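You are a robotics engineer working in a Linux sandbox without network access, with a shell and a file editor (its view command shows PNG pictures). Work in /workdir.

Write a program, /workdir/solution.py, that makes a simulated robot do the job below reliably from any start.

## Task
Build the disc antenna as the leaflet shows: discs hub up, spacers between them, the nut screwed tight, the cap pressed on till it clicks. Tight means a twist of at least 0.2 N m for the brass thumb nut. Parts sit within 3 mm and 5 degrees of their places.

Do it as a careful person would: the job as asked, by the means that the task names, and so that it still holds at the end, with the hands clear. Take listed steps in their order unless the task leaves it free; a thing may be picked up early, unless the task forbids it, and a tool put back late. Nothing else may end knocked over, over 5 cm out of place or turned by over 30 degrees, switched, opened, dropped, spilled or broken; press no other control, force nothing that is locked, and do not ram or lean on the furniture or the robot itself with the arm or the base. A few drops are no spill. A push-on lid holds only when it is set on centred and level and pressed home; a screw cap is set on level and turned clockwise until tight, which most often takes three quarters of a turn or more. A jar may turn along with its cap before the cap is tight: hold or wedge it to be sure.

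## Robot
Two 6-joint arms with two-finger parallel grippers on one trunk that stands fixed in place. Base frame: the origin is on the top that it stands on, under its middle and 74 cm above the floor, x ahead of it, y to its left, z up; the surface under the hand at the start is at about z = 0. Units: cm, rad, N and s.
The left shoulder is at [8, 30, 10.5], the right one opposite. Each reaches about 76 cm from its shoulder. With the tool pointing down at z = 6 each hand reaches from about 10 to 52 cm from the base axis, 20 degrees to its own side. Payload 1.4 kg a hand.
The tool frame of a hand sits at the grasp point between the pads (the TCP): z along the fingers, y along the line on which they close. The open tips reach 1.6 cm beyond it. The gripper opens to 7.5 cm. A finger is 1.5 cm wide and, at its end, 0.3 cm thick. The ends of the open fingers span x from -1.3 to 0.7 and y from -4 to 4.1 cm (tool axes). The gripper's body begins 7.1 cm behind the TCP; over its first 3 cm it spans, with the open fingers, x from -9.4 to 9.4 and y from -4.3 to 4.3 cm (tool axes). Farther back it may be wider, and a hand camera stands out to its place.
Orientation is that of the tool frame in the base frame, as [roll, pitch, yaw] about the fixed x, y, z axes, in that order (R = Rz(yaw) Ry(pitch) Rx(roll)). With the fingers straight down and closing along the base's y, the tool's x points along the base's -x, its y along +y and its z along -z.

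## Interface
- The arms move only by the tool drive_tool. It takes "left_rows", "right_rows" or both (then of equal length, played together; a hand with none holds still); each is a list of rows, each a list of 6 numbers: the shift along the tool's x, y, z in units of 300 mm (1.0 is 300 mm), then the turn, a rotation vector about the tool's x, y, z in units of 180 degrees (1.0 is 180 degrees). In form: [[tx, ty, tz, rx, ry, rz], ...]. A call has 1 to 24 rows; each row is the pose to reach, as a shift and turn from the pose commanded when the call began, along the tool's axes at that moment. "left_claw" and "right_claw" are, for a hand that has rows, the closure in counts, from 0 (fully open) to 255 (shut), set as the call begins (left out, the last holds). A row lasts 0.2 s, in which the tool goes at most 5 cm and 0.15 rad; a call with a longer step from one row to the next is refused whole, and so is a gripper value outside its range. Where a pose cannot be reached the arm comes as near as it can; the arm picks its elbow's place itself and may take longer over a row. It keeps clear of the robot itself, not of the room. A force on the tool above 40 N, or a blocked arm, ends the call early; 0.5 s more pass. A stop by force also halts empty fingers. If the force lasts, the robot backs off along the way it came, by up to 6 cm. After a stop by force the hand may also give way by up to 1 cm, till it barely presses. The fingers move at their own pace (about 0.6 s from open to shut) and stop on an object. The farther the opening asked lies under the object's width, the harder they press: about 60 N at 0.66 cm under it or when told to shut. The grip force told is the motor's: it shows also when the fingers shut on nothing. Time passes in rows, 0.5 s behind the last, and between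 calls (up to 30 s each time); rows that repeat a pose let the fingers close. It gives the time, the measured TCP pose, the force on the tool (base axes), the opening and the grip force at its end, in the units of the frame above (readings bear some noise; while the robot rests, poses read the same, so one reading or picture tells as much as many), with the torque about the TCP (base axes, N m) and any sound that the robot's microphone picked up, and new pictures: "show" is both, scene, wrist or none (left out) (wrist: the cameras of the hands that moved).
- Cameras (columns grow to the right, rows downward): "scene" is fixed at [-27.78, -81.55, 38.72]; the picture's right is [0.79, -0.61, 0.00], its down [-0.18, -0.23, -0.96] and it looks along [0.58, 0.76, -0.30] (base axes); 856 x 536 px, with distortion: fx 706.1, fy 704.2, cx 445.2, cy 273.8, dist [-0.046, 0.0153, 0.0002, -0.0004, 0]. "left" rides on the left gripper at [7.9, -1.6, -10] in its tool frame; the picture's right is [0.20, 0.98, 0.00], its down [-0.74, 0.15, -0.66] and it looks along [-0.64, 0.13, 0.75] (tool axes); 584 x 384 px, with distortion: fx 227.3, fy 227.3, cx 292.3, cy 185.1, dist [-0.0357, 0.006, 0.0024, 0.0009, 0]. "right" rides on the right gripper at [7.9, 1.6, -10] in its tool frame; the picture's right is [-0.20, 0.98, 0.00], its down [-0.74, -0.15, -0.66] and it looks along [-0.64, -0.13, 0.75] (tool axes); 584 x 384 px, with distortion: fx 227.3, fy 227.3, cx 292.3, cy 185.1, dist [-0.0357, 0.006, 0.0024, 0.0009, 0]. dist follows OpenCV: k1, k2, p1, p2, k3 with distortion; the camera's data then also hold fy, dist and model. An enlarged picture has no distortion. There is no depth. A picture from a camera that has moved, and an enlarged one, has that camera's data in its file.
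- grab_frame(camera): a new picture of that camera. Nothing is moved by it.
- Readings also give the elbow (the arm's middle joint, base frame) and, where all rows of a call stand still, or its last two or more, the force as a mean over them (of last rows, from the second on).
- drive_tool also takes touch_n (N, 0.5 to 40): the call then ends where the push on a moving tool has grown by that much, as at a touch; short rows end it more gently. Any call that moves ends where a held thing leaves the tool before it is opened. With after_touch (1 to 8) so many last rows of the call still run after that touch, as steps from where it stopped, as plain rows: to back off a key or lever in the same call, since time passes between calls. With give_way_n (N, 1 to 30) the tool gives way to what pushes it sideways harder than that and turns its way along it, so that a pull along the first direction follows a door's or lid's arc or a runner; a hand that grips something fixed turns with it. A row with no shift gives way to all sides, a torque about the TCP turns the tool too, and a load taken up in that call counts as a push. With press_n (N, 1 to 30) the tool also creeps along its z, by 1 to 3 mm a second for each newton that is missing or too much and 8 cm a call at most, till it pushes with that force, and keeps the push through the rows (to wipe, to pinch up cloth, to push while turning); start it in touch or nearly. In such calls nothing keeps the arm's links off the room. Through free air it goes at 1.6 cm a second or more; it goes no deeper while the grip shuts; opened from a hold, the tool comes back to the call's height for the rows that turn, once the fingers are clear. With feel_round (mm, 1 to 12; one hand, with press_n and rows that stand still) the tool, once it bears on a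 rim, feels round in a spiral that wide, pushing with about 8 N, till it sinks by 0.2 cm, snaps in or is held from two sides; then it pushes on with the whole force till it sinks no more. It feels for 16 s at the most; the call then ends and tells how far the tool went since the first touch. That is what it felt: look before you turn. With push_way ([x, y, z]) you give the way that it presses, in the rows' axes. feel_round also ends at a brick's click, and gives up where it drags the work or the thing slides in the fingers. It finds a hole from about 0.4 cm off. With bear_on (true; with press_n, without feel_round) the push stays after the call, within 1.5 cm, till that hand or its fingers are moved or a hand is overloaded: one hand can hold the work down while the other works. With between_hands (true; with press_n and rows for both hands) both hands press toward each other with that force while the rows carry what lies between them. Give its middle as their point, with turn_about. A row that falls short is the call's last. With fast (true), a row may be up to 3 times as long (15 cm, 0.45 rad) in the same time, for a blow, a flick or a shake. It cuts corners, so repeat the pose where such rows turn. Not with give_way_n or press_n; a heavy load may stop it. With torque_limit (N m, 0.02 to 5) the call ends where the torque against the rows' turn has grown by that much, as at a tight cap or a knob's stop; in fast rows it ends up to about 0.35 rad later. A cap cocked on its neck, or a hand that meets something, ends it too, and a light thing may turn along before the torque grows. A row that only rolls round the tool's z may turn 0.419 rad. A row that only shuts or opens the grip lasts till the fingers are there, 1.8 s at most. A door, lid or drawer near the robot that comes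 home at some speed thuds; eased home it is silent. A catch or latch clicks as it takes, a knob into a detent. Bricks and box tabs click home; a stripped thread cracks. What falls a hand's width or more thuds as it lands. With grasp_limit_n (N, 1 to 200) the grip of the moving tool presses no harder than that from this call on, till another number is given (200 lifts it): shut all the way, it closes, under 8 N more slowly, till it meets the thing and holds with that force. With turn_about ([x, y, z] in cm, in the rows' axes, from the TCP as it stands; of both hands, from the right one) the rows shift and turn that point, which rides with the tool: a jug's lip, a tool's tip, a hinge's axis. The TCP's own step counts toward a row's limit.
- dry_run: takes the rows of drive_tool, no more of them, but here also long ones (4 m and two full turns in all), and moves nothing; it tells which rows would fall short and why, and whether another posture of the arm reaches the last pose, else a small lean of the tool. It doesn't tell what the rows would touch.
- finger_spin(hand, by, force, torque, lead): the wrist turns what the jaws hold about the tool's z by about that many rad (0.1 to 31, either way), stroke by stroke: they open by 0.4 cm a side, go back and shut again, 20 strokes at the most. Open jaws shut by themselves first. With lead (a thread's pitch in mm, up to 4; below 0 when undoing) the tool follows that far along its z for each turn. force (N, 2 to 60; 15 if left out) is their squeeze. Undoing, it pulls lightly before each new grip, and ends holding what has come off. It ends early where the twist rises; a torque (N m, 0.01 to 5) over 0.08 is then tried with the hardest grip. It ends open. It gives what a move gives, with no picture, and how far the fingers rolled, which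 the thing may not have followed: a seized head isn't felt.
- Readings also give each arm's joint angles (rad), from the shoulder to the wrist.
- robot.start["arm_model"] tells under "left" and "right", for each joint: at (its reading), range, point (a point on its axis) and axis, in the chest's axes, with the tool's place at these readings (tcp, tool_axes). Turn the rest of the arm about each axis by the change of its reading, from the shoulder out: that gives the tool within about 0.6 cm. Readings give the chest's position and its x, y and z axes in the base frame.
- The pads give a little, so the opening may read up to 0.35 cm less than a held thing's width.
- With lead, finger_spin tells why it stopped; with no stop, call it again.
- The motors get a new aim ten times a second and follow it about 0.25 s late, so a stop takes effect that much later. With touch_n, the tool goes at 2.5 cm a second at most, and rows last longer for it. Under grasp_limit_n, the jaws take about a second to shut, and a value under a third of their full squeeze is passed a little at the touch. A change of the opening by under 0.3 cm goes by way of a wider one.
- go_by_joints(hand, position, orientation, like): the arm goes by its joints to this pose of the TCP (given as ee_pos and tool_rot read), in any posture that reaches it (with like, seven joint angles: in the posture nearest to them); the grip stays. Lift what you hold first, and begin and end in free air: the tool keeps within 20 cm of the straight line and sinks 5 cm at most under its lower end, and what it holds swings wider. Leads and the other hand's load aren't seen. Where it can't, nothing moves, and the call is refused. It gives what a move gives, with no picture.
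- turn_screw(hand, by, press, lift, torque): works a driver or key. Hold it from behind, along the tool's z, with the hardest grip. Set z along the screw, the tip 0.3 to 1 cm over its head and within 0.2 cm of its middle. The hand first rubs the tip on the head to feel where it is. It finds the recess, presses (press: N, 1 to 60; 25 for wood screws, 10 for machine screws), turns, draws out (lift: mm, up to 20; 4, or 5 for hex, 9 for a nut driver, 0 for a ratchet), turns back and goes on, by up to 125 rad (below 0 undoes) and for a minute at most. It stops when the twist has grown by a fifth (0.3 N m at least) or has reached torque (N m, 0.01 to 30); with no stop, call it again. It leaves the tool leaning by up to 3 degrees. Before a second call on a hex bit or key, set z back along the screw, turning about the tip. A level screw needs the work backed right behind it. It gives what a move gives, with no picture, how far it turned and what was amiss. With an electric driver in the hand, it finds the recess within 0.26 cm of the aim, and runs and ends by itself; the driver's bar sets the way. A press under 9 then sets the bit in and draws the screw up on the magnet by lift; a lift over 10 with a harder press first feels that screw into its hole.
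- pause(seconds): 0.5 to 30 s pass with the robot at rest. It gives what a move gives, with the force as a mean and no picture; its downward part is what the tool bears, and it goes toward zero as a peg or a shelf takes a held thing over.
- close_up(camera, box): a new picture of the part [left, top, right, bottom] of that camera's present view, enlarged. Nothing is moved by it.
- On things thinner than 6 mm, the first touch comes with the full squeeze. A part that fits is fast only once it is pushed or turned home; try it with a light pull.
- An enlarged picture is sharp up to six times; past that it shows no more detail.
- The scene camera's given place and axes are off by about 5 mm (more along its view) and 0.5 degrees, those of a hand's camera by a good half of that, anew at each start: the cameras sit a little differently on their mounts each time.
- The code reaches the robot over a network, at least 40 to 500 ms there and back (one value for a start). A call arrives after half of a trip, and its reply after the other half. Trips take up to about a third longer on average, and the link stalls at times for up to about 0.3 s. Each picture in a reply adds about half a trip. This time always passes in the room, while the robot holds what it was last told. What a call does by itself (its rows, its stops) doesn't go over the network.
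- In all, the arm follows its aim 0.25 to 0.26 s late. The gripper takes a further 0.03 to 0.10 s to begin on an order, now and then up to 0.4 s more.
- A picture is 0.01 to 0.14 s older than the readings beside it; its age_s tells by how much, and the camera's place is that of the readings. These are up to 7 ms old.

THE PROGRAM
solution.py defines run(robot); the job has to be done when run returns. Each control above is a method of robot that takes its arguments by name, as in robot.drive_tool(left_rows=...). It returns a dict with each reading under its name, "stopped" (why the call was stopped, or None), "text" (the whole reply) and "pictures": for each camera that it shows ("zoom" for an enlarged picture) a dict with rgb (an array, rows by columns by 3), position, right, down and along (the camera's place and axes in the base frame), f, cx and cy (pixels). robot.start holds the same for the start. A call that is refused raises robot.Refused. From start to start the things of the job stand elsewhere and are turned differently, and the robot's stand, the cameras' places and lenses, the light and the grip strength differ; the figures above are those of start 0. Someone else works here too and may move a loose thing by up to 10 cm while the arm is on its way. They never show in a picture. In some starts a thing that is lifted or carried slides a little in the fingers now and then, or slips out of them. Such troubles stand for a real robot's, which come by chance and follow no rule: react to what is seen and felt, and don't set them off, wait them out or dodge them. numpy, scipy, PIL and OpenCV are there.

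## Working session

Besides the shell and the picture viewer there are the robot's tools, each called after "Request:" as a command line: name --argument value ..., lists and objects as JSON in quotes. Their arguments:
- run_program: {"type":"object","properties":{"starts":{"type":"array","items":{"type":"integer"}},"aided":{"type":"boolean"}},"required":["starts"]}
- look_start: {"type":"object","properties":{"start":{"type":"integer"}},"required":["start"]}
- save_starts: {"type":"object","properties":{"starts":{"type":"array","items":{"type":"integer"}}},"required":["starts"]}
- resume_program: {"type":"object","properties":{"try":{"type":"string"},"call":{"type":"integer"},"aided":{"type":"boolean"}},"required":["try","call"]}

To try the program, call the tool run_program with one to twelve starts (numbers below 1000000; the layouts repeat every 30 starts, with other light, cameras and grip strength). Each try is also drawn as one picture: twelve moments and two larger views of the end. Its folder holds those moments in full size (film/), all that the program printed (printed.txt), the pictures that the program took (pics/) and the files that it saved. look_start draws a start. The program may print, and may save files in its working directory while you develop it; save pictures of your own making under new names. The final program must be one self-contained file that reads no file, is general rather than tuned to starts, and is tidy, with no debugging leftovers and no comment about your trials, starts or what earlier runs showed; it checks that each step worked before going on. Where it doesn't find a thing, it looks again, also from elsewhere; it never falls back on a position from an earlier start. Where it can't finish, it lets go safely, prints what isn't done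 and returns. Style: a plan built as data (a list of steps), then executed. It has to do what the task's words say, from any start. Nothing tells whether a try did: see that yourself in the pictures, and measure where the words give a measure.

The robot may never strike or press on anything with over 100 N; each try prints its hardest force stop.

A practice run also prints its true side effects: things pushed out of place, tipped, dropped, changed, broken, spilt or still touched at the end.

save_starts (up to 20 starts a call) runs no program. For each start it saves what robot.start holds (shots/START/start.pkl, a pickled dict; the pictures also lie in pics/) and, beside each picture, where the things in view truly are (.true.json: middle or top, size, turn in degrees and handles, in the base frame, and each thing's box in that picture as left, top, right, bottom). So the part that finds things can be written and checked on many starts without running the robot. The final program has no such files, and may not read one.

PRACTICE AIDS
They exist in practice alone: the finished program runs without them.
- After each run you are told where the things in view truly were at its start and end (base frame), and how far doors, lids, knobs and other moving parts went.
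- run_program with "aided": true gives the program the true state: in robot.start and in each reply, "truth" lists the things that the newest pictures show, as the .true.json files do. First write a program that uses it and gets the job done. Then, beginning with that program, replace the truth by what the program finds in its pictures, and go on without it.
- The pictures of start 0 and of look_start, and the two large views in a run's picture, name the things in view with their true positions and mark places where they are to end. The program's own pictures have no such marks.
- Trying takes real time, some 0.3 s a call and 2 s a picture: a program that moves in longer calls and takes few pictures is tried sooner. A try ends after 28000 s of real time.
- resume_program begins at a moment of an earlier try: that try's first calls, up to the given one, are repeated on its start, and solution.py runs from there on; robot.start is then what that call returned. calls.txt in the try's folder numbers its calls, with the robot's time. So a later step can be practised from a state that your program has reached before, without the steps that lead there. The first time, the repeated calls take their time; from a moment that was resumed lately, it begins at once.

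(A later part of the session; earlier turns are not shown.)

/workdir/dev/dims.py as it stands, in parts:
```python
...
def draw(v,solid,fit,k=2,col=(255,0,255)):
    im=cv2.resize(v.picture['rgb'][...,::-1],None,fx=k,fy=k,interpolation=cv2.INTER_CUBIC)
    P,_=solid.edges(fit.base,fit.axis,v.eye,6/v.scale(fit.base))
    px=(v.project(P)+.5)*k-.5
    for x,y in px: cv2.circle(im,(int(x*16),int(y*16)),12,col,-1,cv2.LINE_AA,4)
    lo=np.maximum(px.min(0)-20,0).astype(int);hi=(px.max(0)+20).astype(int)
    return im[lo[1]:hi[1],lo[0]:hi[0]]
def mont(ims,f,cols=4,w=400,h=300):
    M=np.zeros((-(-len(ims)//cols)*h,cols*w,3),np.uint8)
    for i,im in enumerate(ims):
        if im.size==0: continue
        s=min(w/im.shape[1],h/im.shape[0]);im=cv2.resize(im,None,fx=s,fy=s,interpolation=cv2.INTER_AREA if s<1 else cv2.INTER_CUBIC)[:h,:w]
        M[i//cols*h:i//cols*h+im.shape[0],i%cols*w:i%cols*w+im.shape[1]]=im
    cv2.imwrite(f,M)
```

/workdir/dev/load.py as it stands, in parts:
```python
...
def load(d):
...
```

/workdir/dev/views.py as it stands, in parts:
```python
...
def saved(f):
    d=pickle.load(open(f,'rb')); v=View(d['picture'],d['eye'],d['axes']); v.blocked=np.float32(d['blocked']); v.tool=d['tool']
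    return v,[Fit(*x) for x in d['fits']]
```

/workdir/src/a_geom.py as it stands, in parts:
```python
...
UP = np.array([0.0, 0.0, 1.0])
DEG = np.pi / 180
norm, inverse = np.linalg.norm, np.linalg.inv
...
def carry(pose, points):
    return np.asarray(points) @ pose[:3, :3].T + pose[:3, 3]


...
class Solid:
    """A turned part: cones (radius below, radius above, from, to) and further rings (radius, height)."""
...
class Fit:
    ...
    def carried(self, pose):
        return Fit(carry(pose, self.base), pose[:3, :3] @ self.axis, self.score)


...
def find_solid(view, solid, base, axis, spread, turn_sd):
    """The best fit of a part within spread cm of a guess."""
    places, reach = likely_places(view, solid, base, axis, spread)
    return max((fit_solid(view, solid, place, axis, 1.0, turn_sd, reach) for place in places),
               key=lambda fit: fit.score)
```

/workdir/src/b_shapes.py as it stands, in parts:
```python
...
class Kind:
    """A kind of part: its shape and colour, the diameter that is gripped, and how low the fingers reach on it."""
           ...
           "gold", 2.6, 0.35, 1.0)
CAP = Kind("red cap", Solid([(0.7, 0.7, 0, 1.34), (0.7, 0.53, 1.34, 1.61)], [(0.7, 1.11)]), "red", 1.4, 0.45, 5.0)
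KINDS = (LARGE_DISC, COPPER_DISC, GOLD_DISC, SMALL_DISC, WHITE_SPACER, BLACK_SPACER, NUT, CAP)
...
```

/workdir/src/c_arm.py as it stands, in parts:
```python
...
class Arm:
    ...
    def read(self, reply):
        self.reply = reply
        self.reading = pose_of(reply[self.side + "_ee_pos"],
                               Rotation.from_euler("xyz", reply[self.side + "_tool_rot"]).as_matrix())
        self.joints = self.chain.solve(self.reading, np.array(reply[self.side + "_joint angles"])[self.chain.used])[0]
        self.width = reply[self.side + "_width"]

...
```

```bash
cd /workdir && cat dev/hook.py dev/e8.py dev/e13.py dev/capfit.py dev/views.py dev/mont.py
```

```text
# ======== development only ========
import pickle, time
np.set_printoptions(precision=2, suppress=True, linewidth=220)
LOG = []
class Spy:
    def __init__(s, robot): s.robot = robot; s.start = robot.start; s.Refused = robot.Refused; s.n = 0
    def __getattr__(s, name):
        f = getattr(s.robot, name)
        def call(**kw):
            r = f(**kw); s.n += 1
            for p in (r.get('pictures') or {}).values(): p['call'] = s.n
            LOG.append(dict(n=s.n, name=name, kw=kw, r={k: v for k, v in r.items() if k != 'pictures'}))
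            extra = [l for l in r['text'].split('\n') if name in ('drive_tool', 'pause') and not l.startswith(('t:', 'left_', 'right_', 'chest', 'left joints', 'right joints'))]
            if r.get('stopped') or extra: print('   #%d' % s.n, r.get('stopped'), extra)
            return r
        return call
def save(): pickle.dump(LOG, open('log.pkl', 'wb'))
def overlay(name, v, items):
    im = cv2.resize(v.picture['rgb'][..., ::-1].copy(), None, fx=2, fy=2, interpolation=cv2.INTER_CUBIC)
    for solid, fit in items:
        P = solid.edges(fit.base, fit.axis, v.eye, 6 / v.scale(fit.base))[0]
        px = v.project(P); ok = v.clear(px)
        for (x, y), o in zip((px + .5) * 2 - .5, ok):
            if abs(x) < 1e4 and abs(y) < 1e4: cv2.circle(im, (int(x * 16), int(y * 16)), 14, (255, 0, 255) if o else (0, 255, 255), -1, cv2.LINE_AA, 4)
    pickle.dump(dict(picture=v.picture, eye=v.eye, axes=v.axes, blocked=v.blocked > 0, tool=v.tool, fits=[(f.base, f.axis, f.score) for _, f in items]), open('o%04d_%s.pkl' % (v.picture.get('call', 0), name), 'wb'))
    cv2.imwrite('o%04d_%s.jpg' % (v.picture.get('call', 0), name), im)
def checkpoint(J, name):
    st = dict(n=J.robot.n, start={k: v for k, v in J.robot.start.items()}, job={k: v for k, v in J.__dict__.items() if isinstance(v, (np.ndarray, float, int))}, stack=[KINDS.index(k) for k in J.stack],
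              arms={s: {k: (v.__dict__ if isinstance(v, Fit) else v) for k, v in a.__dict__.items() if k not in ('robot', 'chain')} for s, a in J.arms.items()})
    pickle.dump(st, open('cp_%s.pkl' % name, 'wb')); print('checkpoint', name, 'call', J.robot.n)
def restore(robot, path):
    st = pickle.load(open(path, 'rb')); robot.start = st['start']; robot.n = st['n']
    J = Job(robot); J.__dict__.update(st['job']); J.stack = [KINDS[i] for i in st['stack']]
    for s, a in J.arms.items():
        a.__dict__.update(st['arms'][s])
        if a.held: a.held = Fit(**a.held)
        if 'aim' not in st['arms'][s]: a.read(a.reply); a.aim = a.chain.solve(a.order, a.joints)[0]
    return J
def run(robot):
    try: main(Spy(robot))
    finally: save()
def main(robot):
    J = Job(robot); L, R = J.arms['left'], J.arms['right']
    for a in (L, R): J.calibrate(a)
    J.find_foot(L)
    for a in (L, R): J.meet_rod(a)
    for a, k in [(L, LARGE_DISC), (R, WHITE_SPACER), (L, COPPER_DISC), (R, WHITE_SPACER), (L, GOLD_DISC), (R, BLACK_SPACER), (L, SMALL_DISC), (R, BLACK_SPACER), (L, SMALL_DISC), (R, BLACK_SPACER), (R, SMALL_DISC)]:
        print('=====', k.name)
        J.pick_up(a, k); J.thread_on(a, k)
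    checkpoint(J, 'stack')
    J.pick_up(R, NUT); J.start_on_rod(R, NUT)
    checkpoint(J, 'nut')
    print('end')
def tell(J, a, tag, az0, look=True):
    r = a.reply; F = spin(UP * az0); n = f = None
    if look:
        v = a.robot.grab_frame(camera='scene')
        t = {x['name']: x for x in v.get('truth', [])}
        n = t.get('brass thumb nut'); f = t.get('antenna foot')
    held = a.held.carried(a.pose)
    print(tag, 'nut-rod', (held.base - a.rod) @ F, 'tilt', (np.cross(UP, held.axis) @ F / DEG)[:2], 'F', r[a.side + '_force'] @ F, 'T', r[a.side + '_wrist_torque'] @ F, 'w', a.width, '|', n and [n.get(k) for k in ('centre', 'tilt', 'yaw')], f and [f.get(k) for k in ('centre', 'tilt', 'yaw')])
    return n
def see_nut(J, arm, level, spread):
    guess = np.r_[arm.rod[:2], level]
    view = arm.look_at(np.vstack(NUT.solid.bodies(guess, UP) + SMALL_DISC.solid.bodies(np.r_[guess[:2], J.seat() - 1.2], UP)), 0.1 + spread / 2)
    nut = find_solid(view, NUT.solid, guess, UP, spread, 2 * DEG)
    view.block(NUT.solid.bodies(nut.base, nut.axis), 4)
    disc = max((fit_solid(view, SMALL_DISC.solid, nut.base - nut.axis * (1.19 + gap), nut.axis, 0.15, 0.5 * DEG, 8) for gap in np.arange(0, 0.9, 0.2)), key=lambda f: f.score)
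    gap = (nut.base - disc.base) @ nut.axis - 1.19
    overlay('nut', view, [(NUT.solid, nut), (SMALL_DISC.solid, disc)])
    print('nut %.2f disc %.2f gap %.2f' % (nut.score, disc.score, gap), nut.base - guess)
    fit = arm.learn(nut, NUT.solid, J.seat() + gap, NUT.axis_sd, on_rod=True, level_sd=0.1)
    return fit or nut, gap
def main(robot):
    J = restore(robot, '/workdir/runs/026_start9/cp_set.pkl'); R = J.arms['right']
    az = J.bearing(R, R.rod); base = np.r_[R.rod[:2], J.seat()]
    print(J.seat())
    def at(a): return shifted(J.gripping(NUT, base, az + a * DEG, 34 * DEG), -0.15 * UP - 0.2 * heading(az + a * DEG))
    A = 38; now = -38
    for k in range(3):
        R.grip(3.8)
        R.move(*[at(a) for a in np.linspace(now, A, 14)[1:]])
        R.doubt[-2:, -2:] += np.eye(2) * 0.2 ** 2
        fit, gap = see_nut(J, R, base[2], 0.8); base = fit.base
        R.move(at(A)); R.held = Fit(base, UP).carried(inverse(R.pose))
        R.grip(0); tell(J, R, 'shut', az + A * DEG)
        if R.width < 2.1: return
        for i, a in enumerate(np.linspace(A, -A, 9)[1:]):
            R.move(at(a + 4.7), at(a), free=False); now = a
            lag = (np.arctan2(R.pose[1, 2], R.pose[0, 2]) - az) / DEG - a
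            tell(J, R, '%3.0f lag %.1f' % (a, lag), az + a * DEG, i % 2 == 1 or k == 2)
            if R.reply['right_wrist_torque'][2] > 0.8: break
    R.grip(3.8); R.held = None
    R.move(*[at(a) for a in np.linspace(now, 0, 7)[1:]])
    R.doubt[-2:, -2:] += np.eye(2) * 0.2 ** 2
    fit, gap = see_nut(J, R, base[2], 0.8)
    away = shifted(R.pose, UP * 1.0 - heading(az) * 1.0)
    R.move(away, shifted(away, UP * 2 - heading(az) * 6))
    R.travel(shifted(away, UP * 4 - heading(az) * 8), J.lookout(R, 0), opening=0.2)
    J.pick_up(R, CAP)
    R.travel(J.rise(R), J.aside(R, shifted(J.on_rod(R, Fit(R.rod, UP), az), UP * 1.6), 6.7))
    J.check_held(R, CAP, 0.4)
    see_nut(J, R, J.seat(), 0.8)
    J.descend(R, J.on_rod(R, Fit(R.rod, UP), az), [1.8, 1.2, 0.7])
    see_nut(J, R, J.seat(), 0.5)
    J.descend(R, J.on_rod(R, Fit(R.rod, UP), az), [0.4, 0.25])
    J.check_held(R, CAP, 0.4)
    R.look_at([R.rod + UP, R.rod - 3 * UP], 0.5)
    checkpoint(J, 'cap')
    for out in (0, 0.18, -0.18):
        goal = shifted(J.on_rod(R, Fit(R.rod, UP), az), heading(az) * out)
        if out: J.descend(R, goal, [1.0, 0.6, 0.25])
        J.descend(R, goal, [-0.1, -0.4, -0.7], free=False)
        if R.pose[2, 3] < goal[2, 3] - 0.35: break
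    else: return
    for h in np.arange(-0.9, -3.6, -0.25):
        R.move(shifted(goal, UP * h), free=False); r = R.reply
        t = {x['name']: x for x in robot.grab_frame(camera='scene').get('truth', [])}.get('red tip cap')
        print('h %.2f' % h, (gap_between(goal, R.pose).reshape(2, 3) @ spin(UP * az)).ravel() * [1, 1, 1, 57, 57, 57], r['right_force'] @ spin(UP * az), R.width, t and (t['centre'], t['tilt']))
        if 'click' in r['text']: break
    R.look_at([R.rod + UP, R.rod - 3 * UP], 0.5)
    R.move(shifted(goal, UP * -1.4), free=False)
    R.grip(3.0)
    R.look_at([R.rod + UP, R.rod - 3 * UP], 0.5)
import sys; sys.path[:0]=['dev']
from views import *
exec(open('src/c_arm.py').read())
C=pickle.load(open('runs/028_start9/cp_cap.pkl','rb')); A=C['arms']['right']
def viewof(f,width):
    p=pic(f); v=view(p); cam=Arm.camera_pose(p); tool=cam@inverse(A['mount']); tool=shifted(tool,tool[:3,:3]@A['mount_shift'])
    v.tool=tool; v.block([carry(tool,b) for b in FINGERS[0].bodies(width)+FINGERS[1].bodies(width)]); return v
def profile(v,base,axis,r,zs,far=False):
    # edge strength of the near half of a ring by height
    F=upright_frame(axis); e=(v.eye-base)@F; a=np.arctan2(e[1],e[0])+np.linspace(-.7,.7,31)+(np.pi if far else 0)
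    P=base+np.stack([r*np.cos(a)+0*zs[:,None],r*np.sin(a)+0*zs[:,None],zs[:,None]+0*a],-1)@F.T
    c=sample(v.rgb,v.project(P)).mean(1); g=norm(np.gradient(c,axis=0),axis=1); 
    k=[i for i in range(1,len(g)-1) if g[i]>g[i-1] and g[i]>=g[i+1] and g[i]>0.5]
    return [(round(zs[i],3),round(float(g[i]),1)) for i in k]
zs=np.arange(-0.15,1.8,0.005)
for n in (727,730,725):
    v,(f,)=saved('runs/028_start9/o%04d_inspect.pkl'%n); f=fit_solid(v,CAP.solid,f.base,UP,.5,1e-4,5); print(n,f.score,f.base,'eye',v.eye-f.base); print(profile(v,f.base,UP,.7,zs)); print(' far r.5',profile(v,f.base,UP,.5,zs[260:],True),'near r.5',profile(v,f.base,UP,.5,zs[300:]))
v=viewof('runs/028_start9/pics/846_zoom.png',3.0); g=Fit(**A['held']).carried(v.tool)
vb=viewof('runs/028_start9/pics/846_zoom.png',3.0); vb.block(CAP.solid.bodies(g.base,g.axis),10)
nut=find_solid(vb,NUT.solid,g.base-g.axis*1.7,g.axis,0.8,3*DEG); print('nut',nut.score)
f=find_solid(v,CAP.solid,nut.base+nut.axis*1.78,nut.axis,.3,1e-4); print('cap',f.score,(f.base-nut.base)@upright_frame(nut.axis),'eye',(v.eye-f.base)@upright_frame(nut.axis))
b=nut.base+nut.axis*1.78; print(profile(v,b,nut.axis,.7,zs)); print(' far r.5',profile(v,b,nut.axis,.5,zs[260:],True),'near r.5',profile(v,b,nut.axis,.5,zs[300:]))
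a=cv2.imread('runs/028_start9/pics/846_zoom.png'); v2,_=saved('runs/028_start9/o0730_inspect.pkl')
cv2.imwrite('/tmp/m.png',np.hstack([cv2.resize(a[140:340,210:400],None,fx=4.5,fy=4.5,interpolation=cv2.INTER_CUBIC),cv2.resize(v2.picture['rgb'][85:285,200:390,::-1],None,fx=4.5,fy=4.5,interpolation=cv2.INTER_CUBIC)]))
import sys; sys.path[:0]=['dev']
from dims import *
def saved(f):
    d=pickle.load(open(f,'rb')); v=View(d['picture'],d['eye'],d['axes']); v.blocked=np.float32(d['blocked']); v.tool=d['tool']
    return v,[Fit(*x) for x in d['fits']]
import sys,cv2,numpy as np
out=sys.argv[1];cols=int(sys.argv[2]);w=int(sys.argv[3]);fs=sys.argv[4:]
ims=[]
for f in fs:
    im=cv2.imread(f);s=w/im.shape[1];im=cv2.resize(im,(w,int(im.shape[0]*s)),interpolation=cv2.INTER_AREA if s<1 else cv2.INTER_CUBIC)
    cv2.putText(im,f.split('/')[-1][:-4],(3,14),0,.45,(0,255,255),1);ims.append(im)
h=max(i.shape[0] for i in ims);rows=-(-len(ims)//cols)
M=np.zeros((h*rows,w*cols,3),np.uint8)
for i,im in enumerate(ims):M[(i//cols)*h:(i//cols)*h+im.shape[0],(i%cols)*w:(i%cols+1)*w]=im
cv2.imwrite(out,M)
```

View /workdir/start0/pics/000_scene.png

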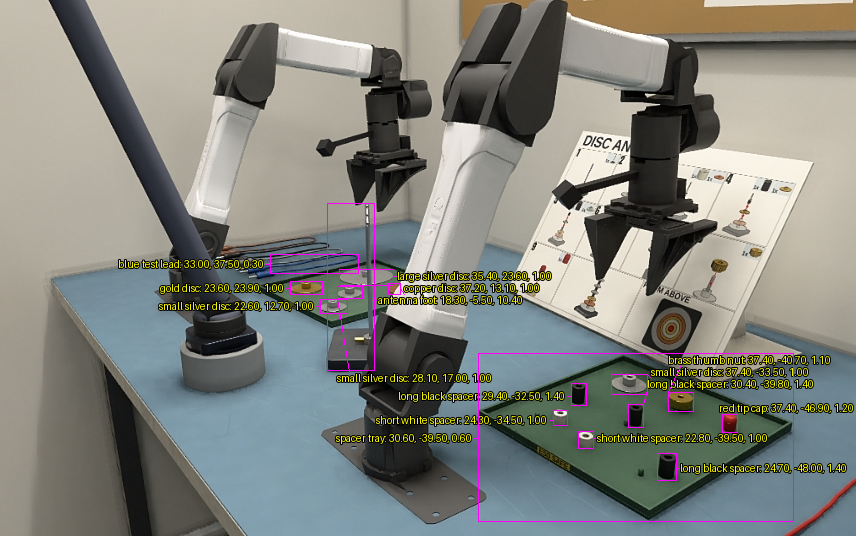

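```bash
cd /workdir && cat dev/dims.py dev/det.py dev/load.py; ls runs | tail -20; ls runs/028_start9 | head -50; python - <<'E'
import json
for t in json.load(open('shots/9/pics/000_scene.true.json')) if isinstance(json.load(open('shots/9/pics/000_scene.true.json')),list) else json.load(open('shots/9/pics/000_scene.true.json')).items(): print(t)
E
```

```text
import sys;sys.path[:0]=['dev','src']
from load import *
exec(open('src/a_geom.py').read()+open('src/b_shapes.py').read())
np.set_printoptions(precision=3,suppress=True,linewidth=200)
def view(p): return View(p,p['position'],np.stack([p['right'],p['down'],p['along']],1))
def disc(r): return Solid([(r,r,0,.15),(.8,.8,.15,1.2)],[(.36,1.2)])
S={'large silver disc':disc(4.8),'copper disc':disc(3.4),'gold disc':disc(2.7),'small silver disc':disc(2.1),
'short white spacer':Solid([(.75,.75,0,1.1)],[(.36,1.1)]),'long black spacer':Solid([(.75,.75,0,2.)],[(.36,2.)]),
'brass thumb nut':Solid([(.8,.8,0,.4),(1.3,1.3,.4,1.4)],[(.33,1.4)]),'red tip cap':Solid([(.7,.7,0,1.35),(.7,.5,1.35,1.6)])}
def draw(v,solid,fit,k=2,col=(255,0,255)):
    im=cv2.resize(v.picture['rgb'][...,::-1],None,fx=k,fy=k,interpolation=cv2.INTER_CUBIC)
    P,_=solid.edges(fit.base,fit.axis,v.eye,6/v.scale(fit.base))
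    px=(v.project(P)+.5)*k-.5
    for x,y in px: cv2.circle(im,(int(x*16),int(y*16)),12,col,-1,cv2.LINE_AA,4)
    lo=np.maximum(px.min(0)-20,0).astype(int);hi=(px.max(0)+20).astype(int)
    return im[lo[1]:hi[1],lo[0]:hi[0]]
def mont(ims,f,cols=4,w=400,h=300):
    M=np.zeros((-(-len(ims)//cols)*h,cols*w,3),np.uint8)
    for i,im in enumerate(ims):
        if im.size==0: continue
        s=min(w/im.shape[1],h/im.shape[0]);im=cv2.resize(im,None,fx=s,fy=s,interpolation=cv2.INTER_AREA if s<1 else cv2.INTER_CUBIC)[:h,:w]
        M[i//cols*h:i//cols*h+im.shape[0],i%cols*w:i%cols*w+im.shape[1]]=im
    cv2.imwrite(f,M)
from dims import *
COL=dict(pale=(255,255,255),black=(90,0,90),red=(0,0,255),gold=(0,220,255),copper=(0,120,255),tray=(0,110,0),table=(150,80,0))
def paint(m,S,T=()):
    im=np.zeros(m.seen.shape+(3,),np.uint8);im[m.seen]=80
    for k in ['tray','table','black','pale','red','gold','copper']: im[m.masks[k]]=COL[k]
    c=lambda p:tuple(np.int32((np.array(p[:2])-m.CORNER)/m.CELL)[::-1].tolist())
    for d,k,b in S:
        cv2.circle(im,c(b),int(k.solid.radius*8)+3,(255,255,0) if d<1.5 else (128,128,0),1);cv2.putText(im,'%s%.1f'%(k.name[:2],d),c(b+[0,1.5,0]),0,.45,(255,255,0))
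    for t in T: cv2.drawMarker(im,c(t['centre']),(255,0,255),0,6)
    ys,xs=np.where(m.seen);return im[ys.min():ys.max(),xs.min():xs.max()]
def blockhand(v,d,h):
    T=pose_of(d[h+'_ee_pos'],Rotation.from_euler('xyz',d[h+'_tool_rot']).as_matrix());w=d[h+'_width']
    v.block([carry(T,b) for b in [RAIL]+FINGERS[0].bodies(w)+FINGERS[1].bodies(w)],6)
if __name__=='__main__':
  ims=[]
  for s in [9,16,2]:
    L,E=load(f'runs/009_start{s}')
    for h in ['left','right']:
      for e in [e for e in E if e.get('grab')==h][1:5:3]:
        v=view(pic(e['file']));blockhand(v,e['state'],h)
        m=Map(v,1.0);S=m.sightings();print(s,h,m.foot(),L[0]['truth'][0]['centre'])
        ims.append(paint(m,S,L[0]['truth']))
  mont(ims,'/tmp/a.png',3,640,400)
import json,glob,pickle,cv2,numpy as np
def pic(f):
    p=json.load(open(f[:-4]+'.json'))
    for k in ['position','right','down','along','dist']:
        if k in p:p[k]=np.array(p[k],float)
    p['rgb']=cv2.imread(f)[...,::-1].copy();p['file']=f
    return p
def load(d):
    L=pickle.load(open(d+'/log.pkl','rb'))
    fs=sorted([f for f in glob.glob(d+'/pics/*.png') if '/000_' not in f],key=lambda f:int(f.split('/')[-1].split('_')[0]))
    E=[e for e in L if 'zoom' in e or 'grab' in e]
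    assert len(E)==len(fs),(len(E),len(fs))
    for e,f in zip(E,fs):e['file']=f
    last=None
    for e in L:
        if 'cp' in e:last=e['r']
        elif 'file' in e:e['state']=last
    return L,E
016_start9
017_start16
017_start2
017_start9
018_start16
018_start2
018_start9
019_start9
020_start1
020_start10
020_start12
020_start5
021_start9
022_start9
023_start9
024_start9
025_start9
026_start9
027_start9
028_start9
calls.txt
cp_cap.pkl
film
film.png
log.pkl
o0664_nut.jpg
o0664_nut.pkl
o0682_nut.jpg
o0682_nut.pkl
o0700_nut.jpg
o0700_nut.pkl
o0716_nut.jpg
o0716_nut.pkl
o0721_inspect.jpg
o0721_inspect.pkl
o0722_inspect.jpg
o0722_inspect.pkl
o0725_inspect.jpg
o0725_inspect.pkl
o0727_inspect.jpg
o0727_inspect.pkl
o0730_inspect.jpg
o0730_inspect.pkl
o0737_held.jpg
o0737_held.pkl
o0739_held.jpg
o0739_held.pkl
o0740_nut.jpg
o0740_nut.pkl
o0744_nut.jpg
o0744_nut.pkl
o0747_held.jpg
o0747_held.pkl
pics
printed.txt
solution.py
('time_s', 0.0)
('things', [{'name': 'antenna foot', 'centre': [28.7, 5.8, 10.4], 'size': [11.0, 11.0, 20.7], 'yaw': 148.0, 'tilt': 0, 'foot_top_z': [0.0, 20.7], 'box': [440, 171, 541, 339]}, {'name': 'large silver disc', 'centre': [35.0, 35.4, 1.0], 'size': [9.6, 9.6, 1.2], 'yaw': -83.0, 'tilt': 0, 'foot_top_z': [0.4, 1.6], 'box': [469, 253, 523, 269]}, {'name': 'short white spacer', 'centre': [24.7, -17.1, 1.0], 'size': [1.5, 1.5, 1.1], 'yaw': -180.0, 'tilt': 0, 'foot_top_z': [0.4, 1.5], 'box': [488, 380, 502, 396]}, {'name': 'copper disc', 'centre': [37.4, 25.0, 1.0], 'size': [6.8, 6.8, 1.2], 'yaw': -83.0, 'tilt': 0, 'foot_top_z': [0.4, 1.6], 'box': [501, 270, 543, 283]}, {'name': 'short white spacer', 'centre': [24.1, -25.8, 1.0], 'size': [1.5, 1.5, 1.1], 'yaw': -91.0, 'tilt': 0, 'foot_top_z': [0.4, 1.5], 'box': [498, 420, 514, 438]}, {'name': 'gold disc',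 'centre': [23.3, 35.2, 1.0], 'size': [5.4, 5.4, 1.2], 'yaw': -83.0, 'tilt': 0, 'foot_top_z': [0.4, 1.6], 'box': [415, 255, 446, 267]}, {'name': 'long black spacer', 'centre': [24.0, -32.8, 1.4], 'size': [1.5, 1.5, 2.0], 'yaw': -91.0, 'tilt': 0, 'foot_top_z': [0.4, 2.4], 'box': [512, 449, 531, 480]}, {'name': 'small silver disc', 'centre': [23.8, 23.0, 1.0], 'size': [4.2, 4.2, 1.2], 'yaw': -83.0, 'tilt': 0, 'foot_top_z': [0.4, 1.6], 'box': [428, 274, 455, 287]}, {'name': 'long black spacer', 'centre': [30.8, -18.9, 1.4], 'size': [1.5, 1.5, 2.0], 'yaw': -91.0, 'tilt': 0, 'foot_top_z': [0.4, 2.4], 'box': [548, 378, 564, 401]}, {'name': 'small silver disc', 'centre': [26.2, 29.0, 1.0], 'size': [4.2, 4.2, 1.2], 'yaw': -173.0, 'tilt': 0, 'foot_top_z': [0.4, 1.6], 'box': [438, 264, 464, 275]}, {'name': 'long black spacer', 'centre': [30.7, -25.9, 1.4], 'size': [1.5, 1.5, 2.0], 'yaw': -91.0, 'tilt': 0, 'foot_top_z': [0.4, 2.4], 'box': [566, 409, 583, 435]}, {'name': 'small silver disc', 'centre': [38.0, -19.1, 1.0], 'size': [4.2, 4.2, 1.2], 'yaw': 148.0, 'tilt': 0, 'foot_top_z': [0.4, 1.6], 'box': [602, 383, 643, 405]}, {'name': 'brass thumb nut', 'centre': [38.7, -27.2, 1.1], 'size': [2.6, 2.6, 1.4], 'yaw': -91.0, 'tilt': 0, 'foot_top_z': [0.4, 1.8], 'box': [645, 414, 675, 438]}, {'name': 'red tip cap', 'centre': [38.6, -33.4, 1.2], 'size': [1.4, 1.4, 1.6], 'yaw': -91.0, 'tilt': 0, 'foot_top_z': [0.4, 2.1], 'box': [679, 449, 698, 473]}, {'name': 'spacer tray', 'centre': [31.9, -25.9, 0.6], 'size': [23.0, 25.0, 1.1], 'yaw': -91.0, 'tilt': 0, 'foot_top_z': [0.0, 1.1], 'box': [443, 370, 776, 513]}, {'name': 'disc tray', 'centre': [30.2, 30.0, 0.6], 'size': [23.0, 25.0, 1.1], 'yaw': -83.0, 'tilt': 0, 'foot_top_z': [0.0, 1.1], 'box': [404, 247, 570, 298]}])
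```

```bash
cd /workdir && python - <<'E'
import json,glob,collections,numpy as np
for s in range(30):
    T={}
    for f in glob.glob(f'shots/{s}/pics/*.true.json'):
        for t in json.load(open(f))['things']: T[(t['name'],tuple(t['centre']))]=t
    T=list(T.values())
    L=collections.Counter(t['name'][:9] for t in T if t['centre'][1]>0 and t['size'][0]<10 and t['size'][2]<3 and 'lead' not in t['name']); R=collections.Counter(t['name'][:9] for t in T if t['centre'][1]<0 and t['size'][0]<10 and t['size'][2]<3)
    f=[t for t in T if t['name']=='antenna foot']; tr={t['name']:t['centre'][:2] for t in T if 'tray' in t['name']}
    print(s,f and f[0]['centre'][:2],tr, ''.join(str(L[k]) for k in sorted(L)),''.join(str(R[k]) for k in sorted(R)), [ (t['name'],t['centre']) for t in T if t['size'][0]>12 and 'tray' not in t['name']])
E
```

```text
Traceback (most recent call last):
  File "<stdin>", line 7, in <module>
  File "<stdin>", line 7, in <genexpr>
KeyError: 'size'
```

```bash
cd /workdir && cat > dev/capfit2.py <<'E'
import sys; sys.path[:0]=['dev']
from views import *
M={'old':CAP.solid,
 'a':Solid([(.7,.7,.03,1.3),(.7,.52,1.3,1.57)],[(.7,.03),(.7,1.02),(.52,1.57)],rims=False),
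 'b':Solid([(.7,.7,.0,1.3),(.7,.52,1.3,1.6)],[(.7,.03),(.7,1.05),(.52,1.6)],rims=False),
 'c':Solid([(.7,.7,.0,1.3),(.7,.5,1.3,1.6)],[(.7,.03),(.7,1.05),(.5,1.6)],rims=False),
 'd':Solid([(.7,.7,.0,1.3),(.7,.5,1.3,1.6)],[(.7,.03),(.5,1.6)],rims=False),
}
ims=[]
for name,s in M.items():
    print(name)
    for n in (721,722,725,727,730):
        v,(f,)=saved('runs/028_start9/o%04d_inspect.pkl'%n); g=find_solid(v,s,f.base*[1,1,0]+UP*.4,UP,.8,5*DEG)
        print('  ',n,'%.2f'%g.score,g.base,np.cross(UP,g.axis)[:2]/DEG)
        if name=='b' and n>724: ims.append(draw(v,s,g,3))
    for n in (737,739,747):
        v,(f,)=saved('runs/028_start9/o%04d_held.pkl'%n); b=carry(v.tool,[.79,-.13,1.98]); g=find_solid(v,s,b,f.axis,.4,1*DEG); h=g.carried(inverse(v.tool))
        print('  ',n,'%.2f'%g.score,h.base,h.axis)
        if name=='b': ims.append(draw(v,s,g,3))
mont(ims,'/tmp/a.png',3,500,500)
E
python dev/capfit2.py
```

```text
old
   721 0.44 [ 19.223 -50.434  -0.243] [-2.551 -0.916]
   722 0.47 [ 19.485 -50.89   -0.714] [-0.066 -5.358]
   725 0.78 [ 37.933 -34.488   0.49 ] [-1.171 -2.047]
   727 0.77 [ 38.05  -34.603   0.434] [-1.165 -3.924]
   730 0.61 [ 38.014 -34.615   0.408] [-0.843 -3.65 ]
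   737 0.58 [ 0.505 -0.086  2.269] [-0.52   0.019 -0.854]
   739 0.55 [ 0.507 -0.088  2.262] [-0.518  0.02  -0.855]
   747 0.55 [ 0.507 -0.083  2.266] [-0.519  0.016 -0.855]
a
   721 0.41 [ 19.246 -50.081   0.21 ] [-3.635 -4.317]
   722 0.44 [ 19.682 -51.401  -1.361] [ 4.378 -5.097]
   725 0.80 [ 37.77  -34.407   0.823] [-1.04  -1.804]
   727 0.86 [ 37.883 -34.553   0.581] [-0.714 -2.288]
   730 0.81 [ 37.929 -34.593   0.465] [-0.416 -1.6  ]
   737 0.95 [ 0.755 -0.011  1.888] [-0.52   0.002 -0.854]
   739 0.90 [ 0.758 -0.013  1.883] [-0.52   0.003 -0.854]
   747 0.90 [ 0.753 -0.012  1.894] [-0.52   0.002 -0.854]
b
   721 0.39 [ 19.332 -50.335  -0.167] [ 1.956 -4.274]
   722 0.42 [ 19.541 -50.868  -0.644] [ 1.385 -5.407]
   725 0.81 [ 37.784 -34.414   0.797] [-1.277 -2.331]
   727 0.86 [ 37.94  -34.57    0.525] [-0.944 -3.158]
   730 0.72 [ 38.051 -34.627   0.382] [-0.278 -2.352]
   737 0.86 [ 0.663 -0.035  2.044] [-0.513  0.008 -0.858]
   739 0.83 [ 0.665 -0.037  2.04 ] [-0.513  0.009 -0.859]
   747 0.86 [ 0.662 -0.035  2.047] [-0.512  0.006 -0.859]
c
   721 0.43 [ 19.253 -50.533  -0.45 ] [ 5.649 -1.927]
   722 0.39 [ 19.575 -51.13   -1.071] [ 4.188 -2.933]
   725 0.74 [ 37.939 -34.493   0.46 ] [-1.412 -2.406]
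   727 0.79 [ 37.89  -34.556   0.591] [-1.198 -3.874]
   730 0.69 [ 38.026 -34.618   0.409] [-0.388 -3.022]
   737 0.84 [ 0.666 -0.032  2.028] [-0.503  0.004 -0.864]
   739 0.80 [ 0.668 -0.034  2.025] [-0.503  0.005 -0.864]
   747 0.84 [ 0.664 -0.032  2.033] [-0.503  0.002 -0.864]
d
   721 0.29 [ 19.146 -49.934   1.207] [2.174 2.51 ]
   722 0.31 [ 20.201 -51.828   0.902] [-1.582 -2.621]
   725 0.73 [ 37.945 -34.495   0.447] [-1.46 -2.61]
   727 0.79 [ 37.876 -34.552   0.611] [-1.425 -4.356]
   730 0.67 [ 38.02  -34.616   0.415] [-0.432 -3.297]
   737 0.82 [ 0.668 -0.032  2.026] [-0.505  0.004 -0.863]
   739 0.81 [ 0.668 -0.035  2.025] [-0.505  0.009 -0.863]
   747 0.82 [ 0.665 -0.033  2.031] [-0.505  0.004 -0.863]
```

```bash
cd /workdir && python - <<'E'
import re
s=open('src/b_shapes.py').read()
s=s.replace('''CAP = Kind("red cap", Solid([(0.7, 0.7, 0, 1.34), (0.7, 0.53, 1.34, 1.61)], [(0.7, 1.11)]), "red", 1.4, 0.45, 5.0)''','''CAP = Kind("red cap", Solid([(0.7, 0.7, 0, 1.3), (0.7, 0.52, 1.3, 1.575)], [(0.7, 0.03), (0.7, 1.025), (0.52, 1.575)],
                            rims=False), "red", 1.4, 0.45, 4.0)''')
open('src/b_shapes.py','w').write(s)
import json,glob,collections,numpy as np
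for s in range(30):
    T={}
    for f in glob.glob(f'shots/{s}/pics/*.true.json'):
        for t in json.load(open(f))['things']: T[(t['name'],tuple(t.get('centre',())))]=t
    O=[t for t in T.values() if 'size' not in t]
    T=[t for t in T.values() if 'size' in t]
    L=collections.Counter(t['name'][:9] for t in T if t['centre'][1]>0 and t['size'][0]<10 and t['size'][2]<3 and 'lead' not in t['name']); R=collections.Counter(t['name'][:9] for t in T if t['centre'][1]<0 and t['size'][0]<10 and t['size'][2]<3)
    f=[t for t in T if t['name']=='antenna foot']; tr={t['name'][:4]:t['centre'][:2] for t in T if 'tray' in t['name']}
    print(s,f and f[0]['centre'][:2],tr, ''.join(str(L[k]) for k in sorted(L)),''.join(str(R[k]) for k in sorted(R)), [ (t['name'][:7],t['centre'][:2]) for t in T if t['size'][0]>12 and 'tray' not in t['name']])
print(O)
E
```

```text
0 [18.3, -5.5] {'spac': [30.6, -39.5]} 1112 13121 []
1 [26.7, 1.8] {'spac': [30.6, -29.5], 'disc': [30.6, 27.4]} 1112 13121 []
2 [21.3, -12.8] {'spac': [25.6, -39.5]} 1112 13121 []
3 [39.2, -9.9] {'spac': [35.6, -39.5], 'disc': [35.2, 17.6]} 1111 13121 []
4 [39.3, -4.5] {'spac': [30.9, -29.0], 'disc': [30.6, 27.5]} 1112 13121 []
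5 [20.3, -7.5] {'spac': [25.6, -34.5], 'disc': [25.7, 22.9]} 1112 13121 []
6 [36.7, -1.5] {'spac': [35.6, -34.5], 'disc': [36.0, 21.1]} 1112 13121 []
7 [18.1, 13.3] {'disc': [30.9, 39.7], 'spac': [30.6, -19.5]} 112 13121 []
8 [17.3, 12.4] {'spac': [25.9, -19.9], 'disc': [24.7, 38.2]} 1111 13121 []
9 [28.7, 5.8] {'spac': [31.9, -25.9], 'disc': [30.2, 30.0]} 1112 13121 []
10 [19.7, 2.4] {'disc': [36.1, 31.7], 'spac': [35.6, -24.5]} 1112 13111 []
11 [21.3, -11.1] {'disc': [35.4, 19.8]} 1112 13121 []
12 [21.3, 3.5] {'spac': [30.6, -29.5], 'disc': [30.4, 27.2]} 1112 13121 []
13 [24.2, -5.0] {'disc': [30.4, 27.8], 'spac': [30.6, -29.5]} 1112 13121 []
14 [38.0, 5.5] {'disc': [30.7, 38.3], 'spac': [31.4, -19.3]} 1112 13121 []
15 [41.7, 5.2] {'disc': [35.6, 33.9], 'spac': [35.6, -24.5]} 1112 13121 []
16 [42.0, 7.1] {'disc': [34.5, 29.9], 'spac': [35.6, -24.7]} 1112 13111 []
17 [25.0, 1.8] {'spac': [31.2, -29.9], 'disc': [30.4, 27.4]} 1112 13121 []
18 [13.8, 7.2] {'disc': [30.4, 34.7], 'spac': [30.3, -24.1]} 1112 12111 []
19 [25.6, -8.4] {'spac': [36.1, -39.2]} 1112 13121 []
20 [27.4, -8.9] {'disc': [30.9, 24.7], 'spac': [30.6, -34.5]} 1112 13121 []
21 [31.1, -0.2] {'spac': [30.6, -29.5], 'disc': [30.6, 27.8]} 1112 13111 []
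22 [16.9, -1.6] {'spac': [30.6, -29.5], 'disc': [30.6, 27.5]} 1112 13111 []
23 [19.3, -5.6] {'spac': [25.6, -39.5]} 1112 13121 []
24 [17.2, 5.4] {'disc': [25.5, 37.8]} 1112 12121 [('antenna', [54.1, 19.0])]
25 [35.0, 3.2] {'disc': [30.6, 32.5], 'spac': [30.4, -24.0]} 112 13121 []
26 [22.4, -10.3] {} 1112 13121 [('antenna', [55.9, -22.4])]
27 [25.2, -11.0] {'spac': [30.9, -34.7], 'disc': [31.0, 24.7]} 1112 13121 []
28 [20.0, -11.0] {'disc': [35.7, 22.7], 'spac': [35.6, -34.5]} 1112 13121 []
29 [29.2, -13.3] {'disc': [35.5, 20.0]} 1112 13121 []
[{'name': 'blue test lead', 'centre': [38.0, 37.5, 0.3], 'corners': [[28.7, 39.5, 0.6], [28.7, 35.5, 0.6], [45.8, 36.1, 0.2], [45.7, 38.9, 0.2]], 'top_z': 0.6, 'box': [336, -17, 476, 162]}]
```

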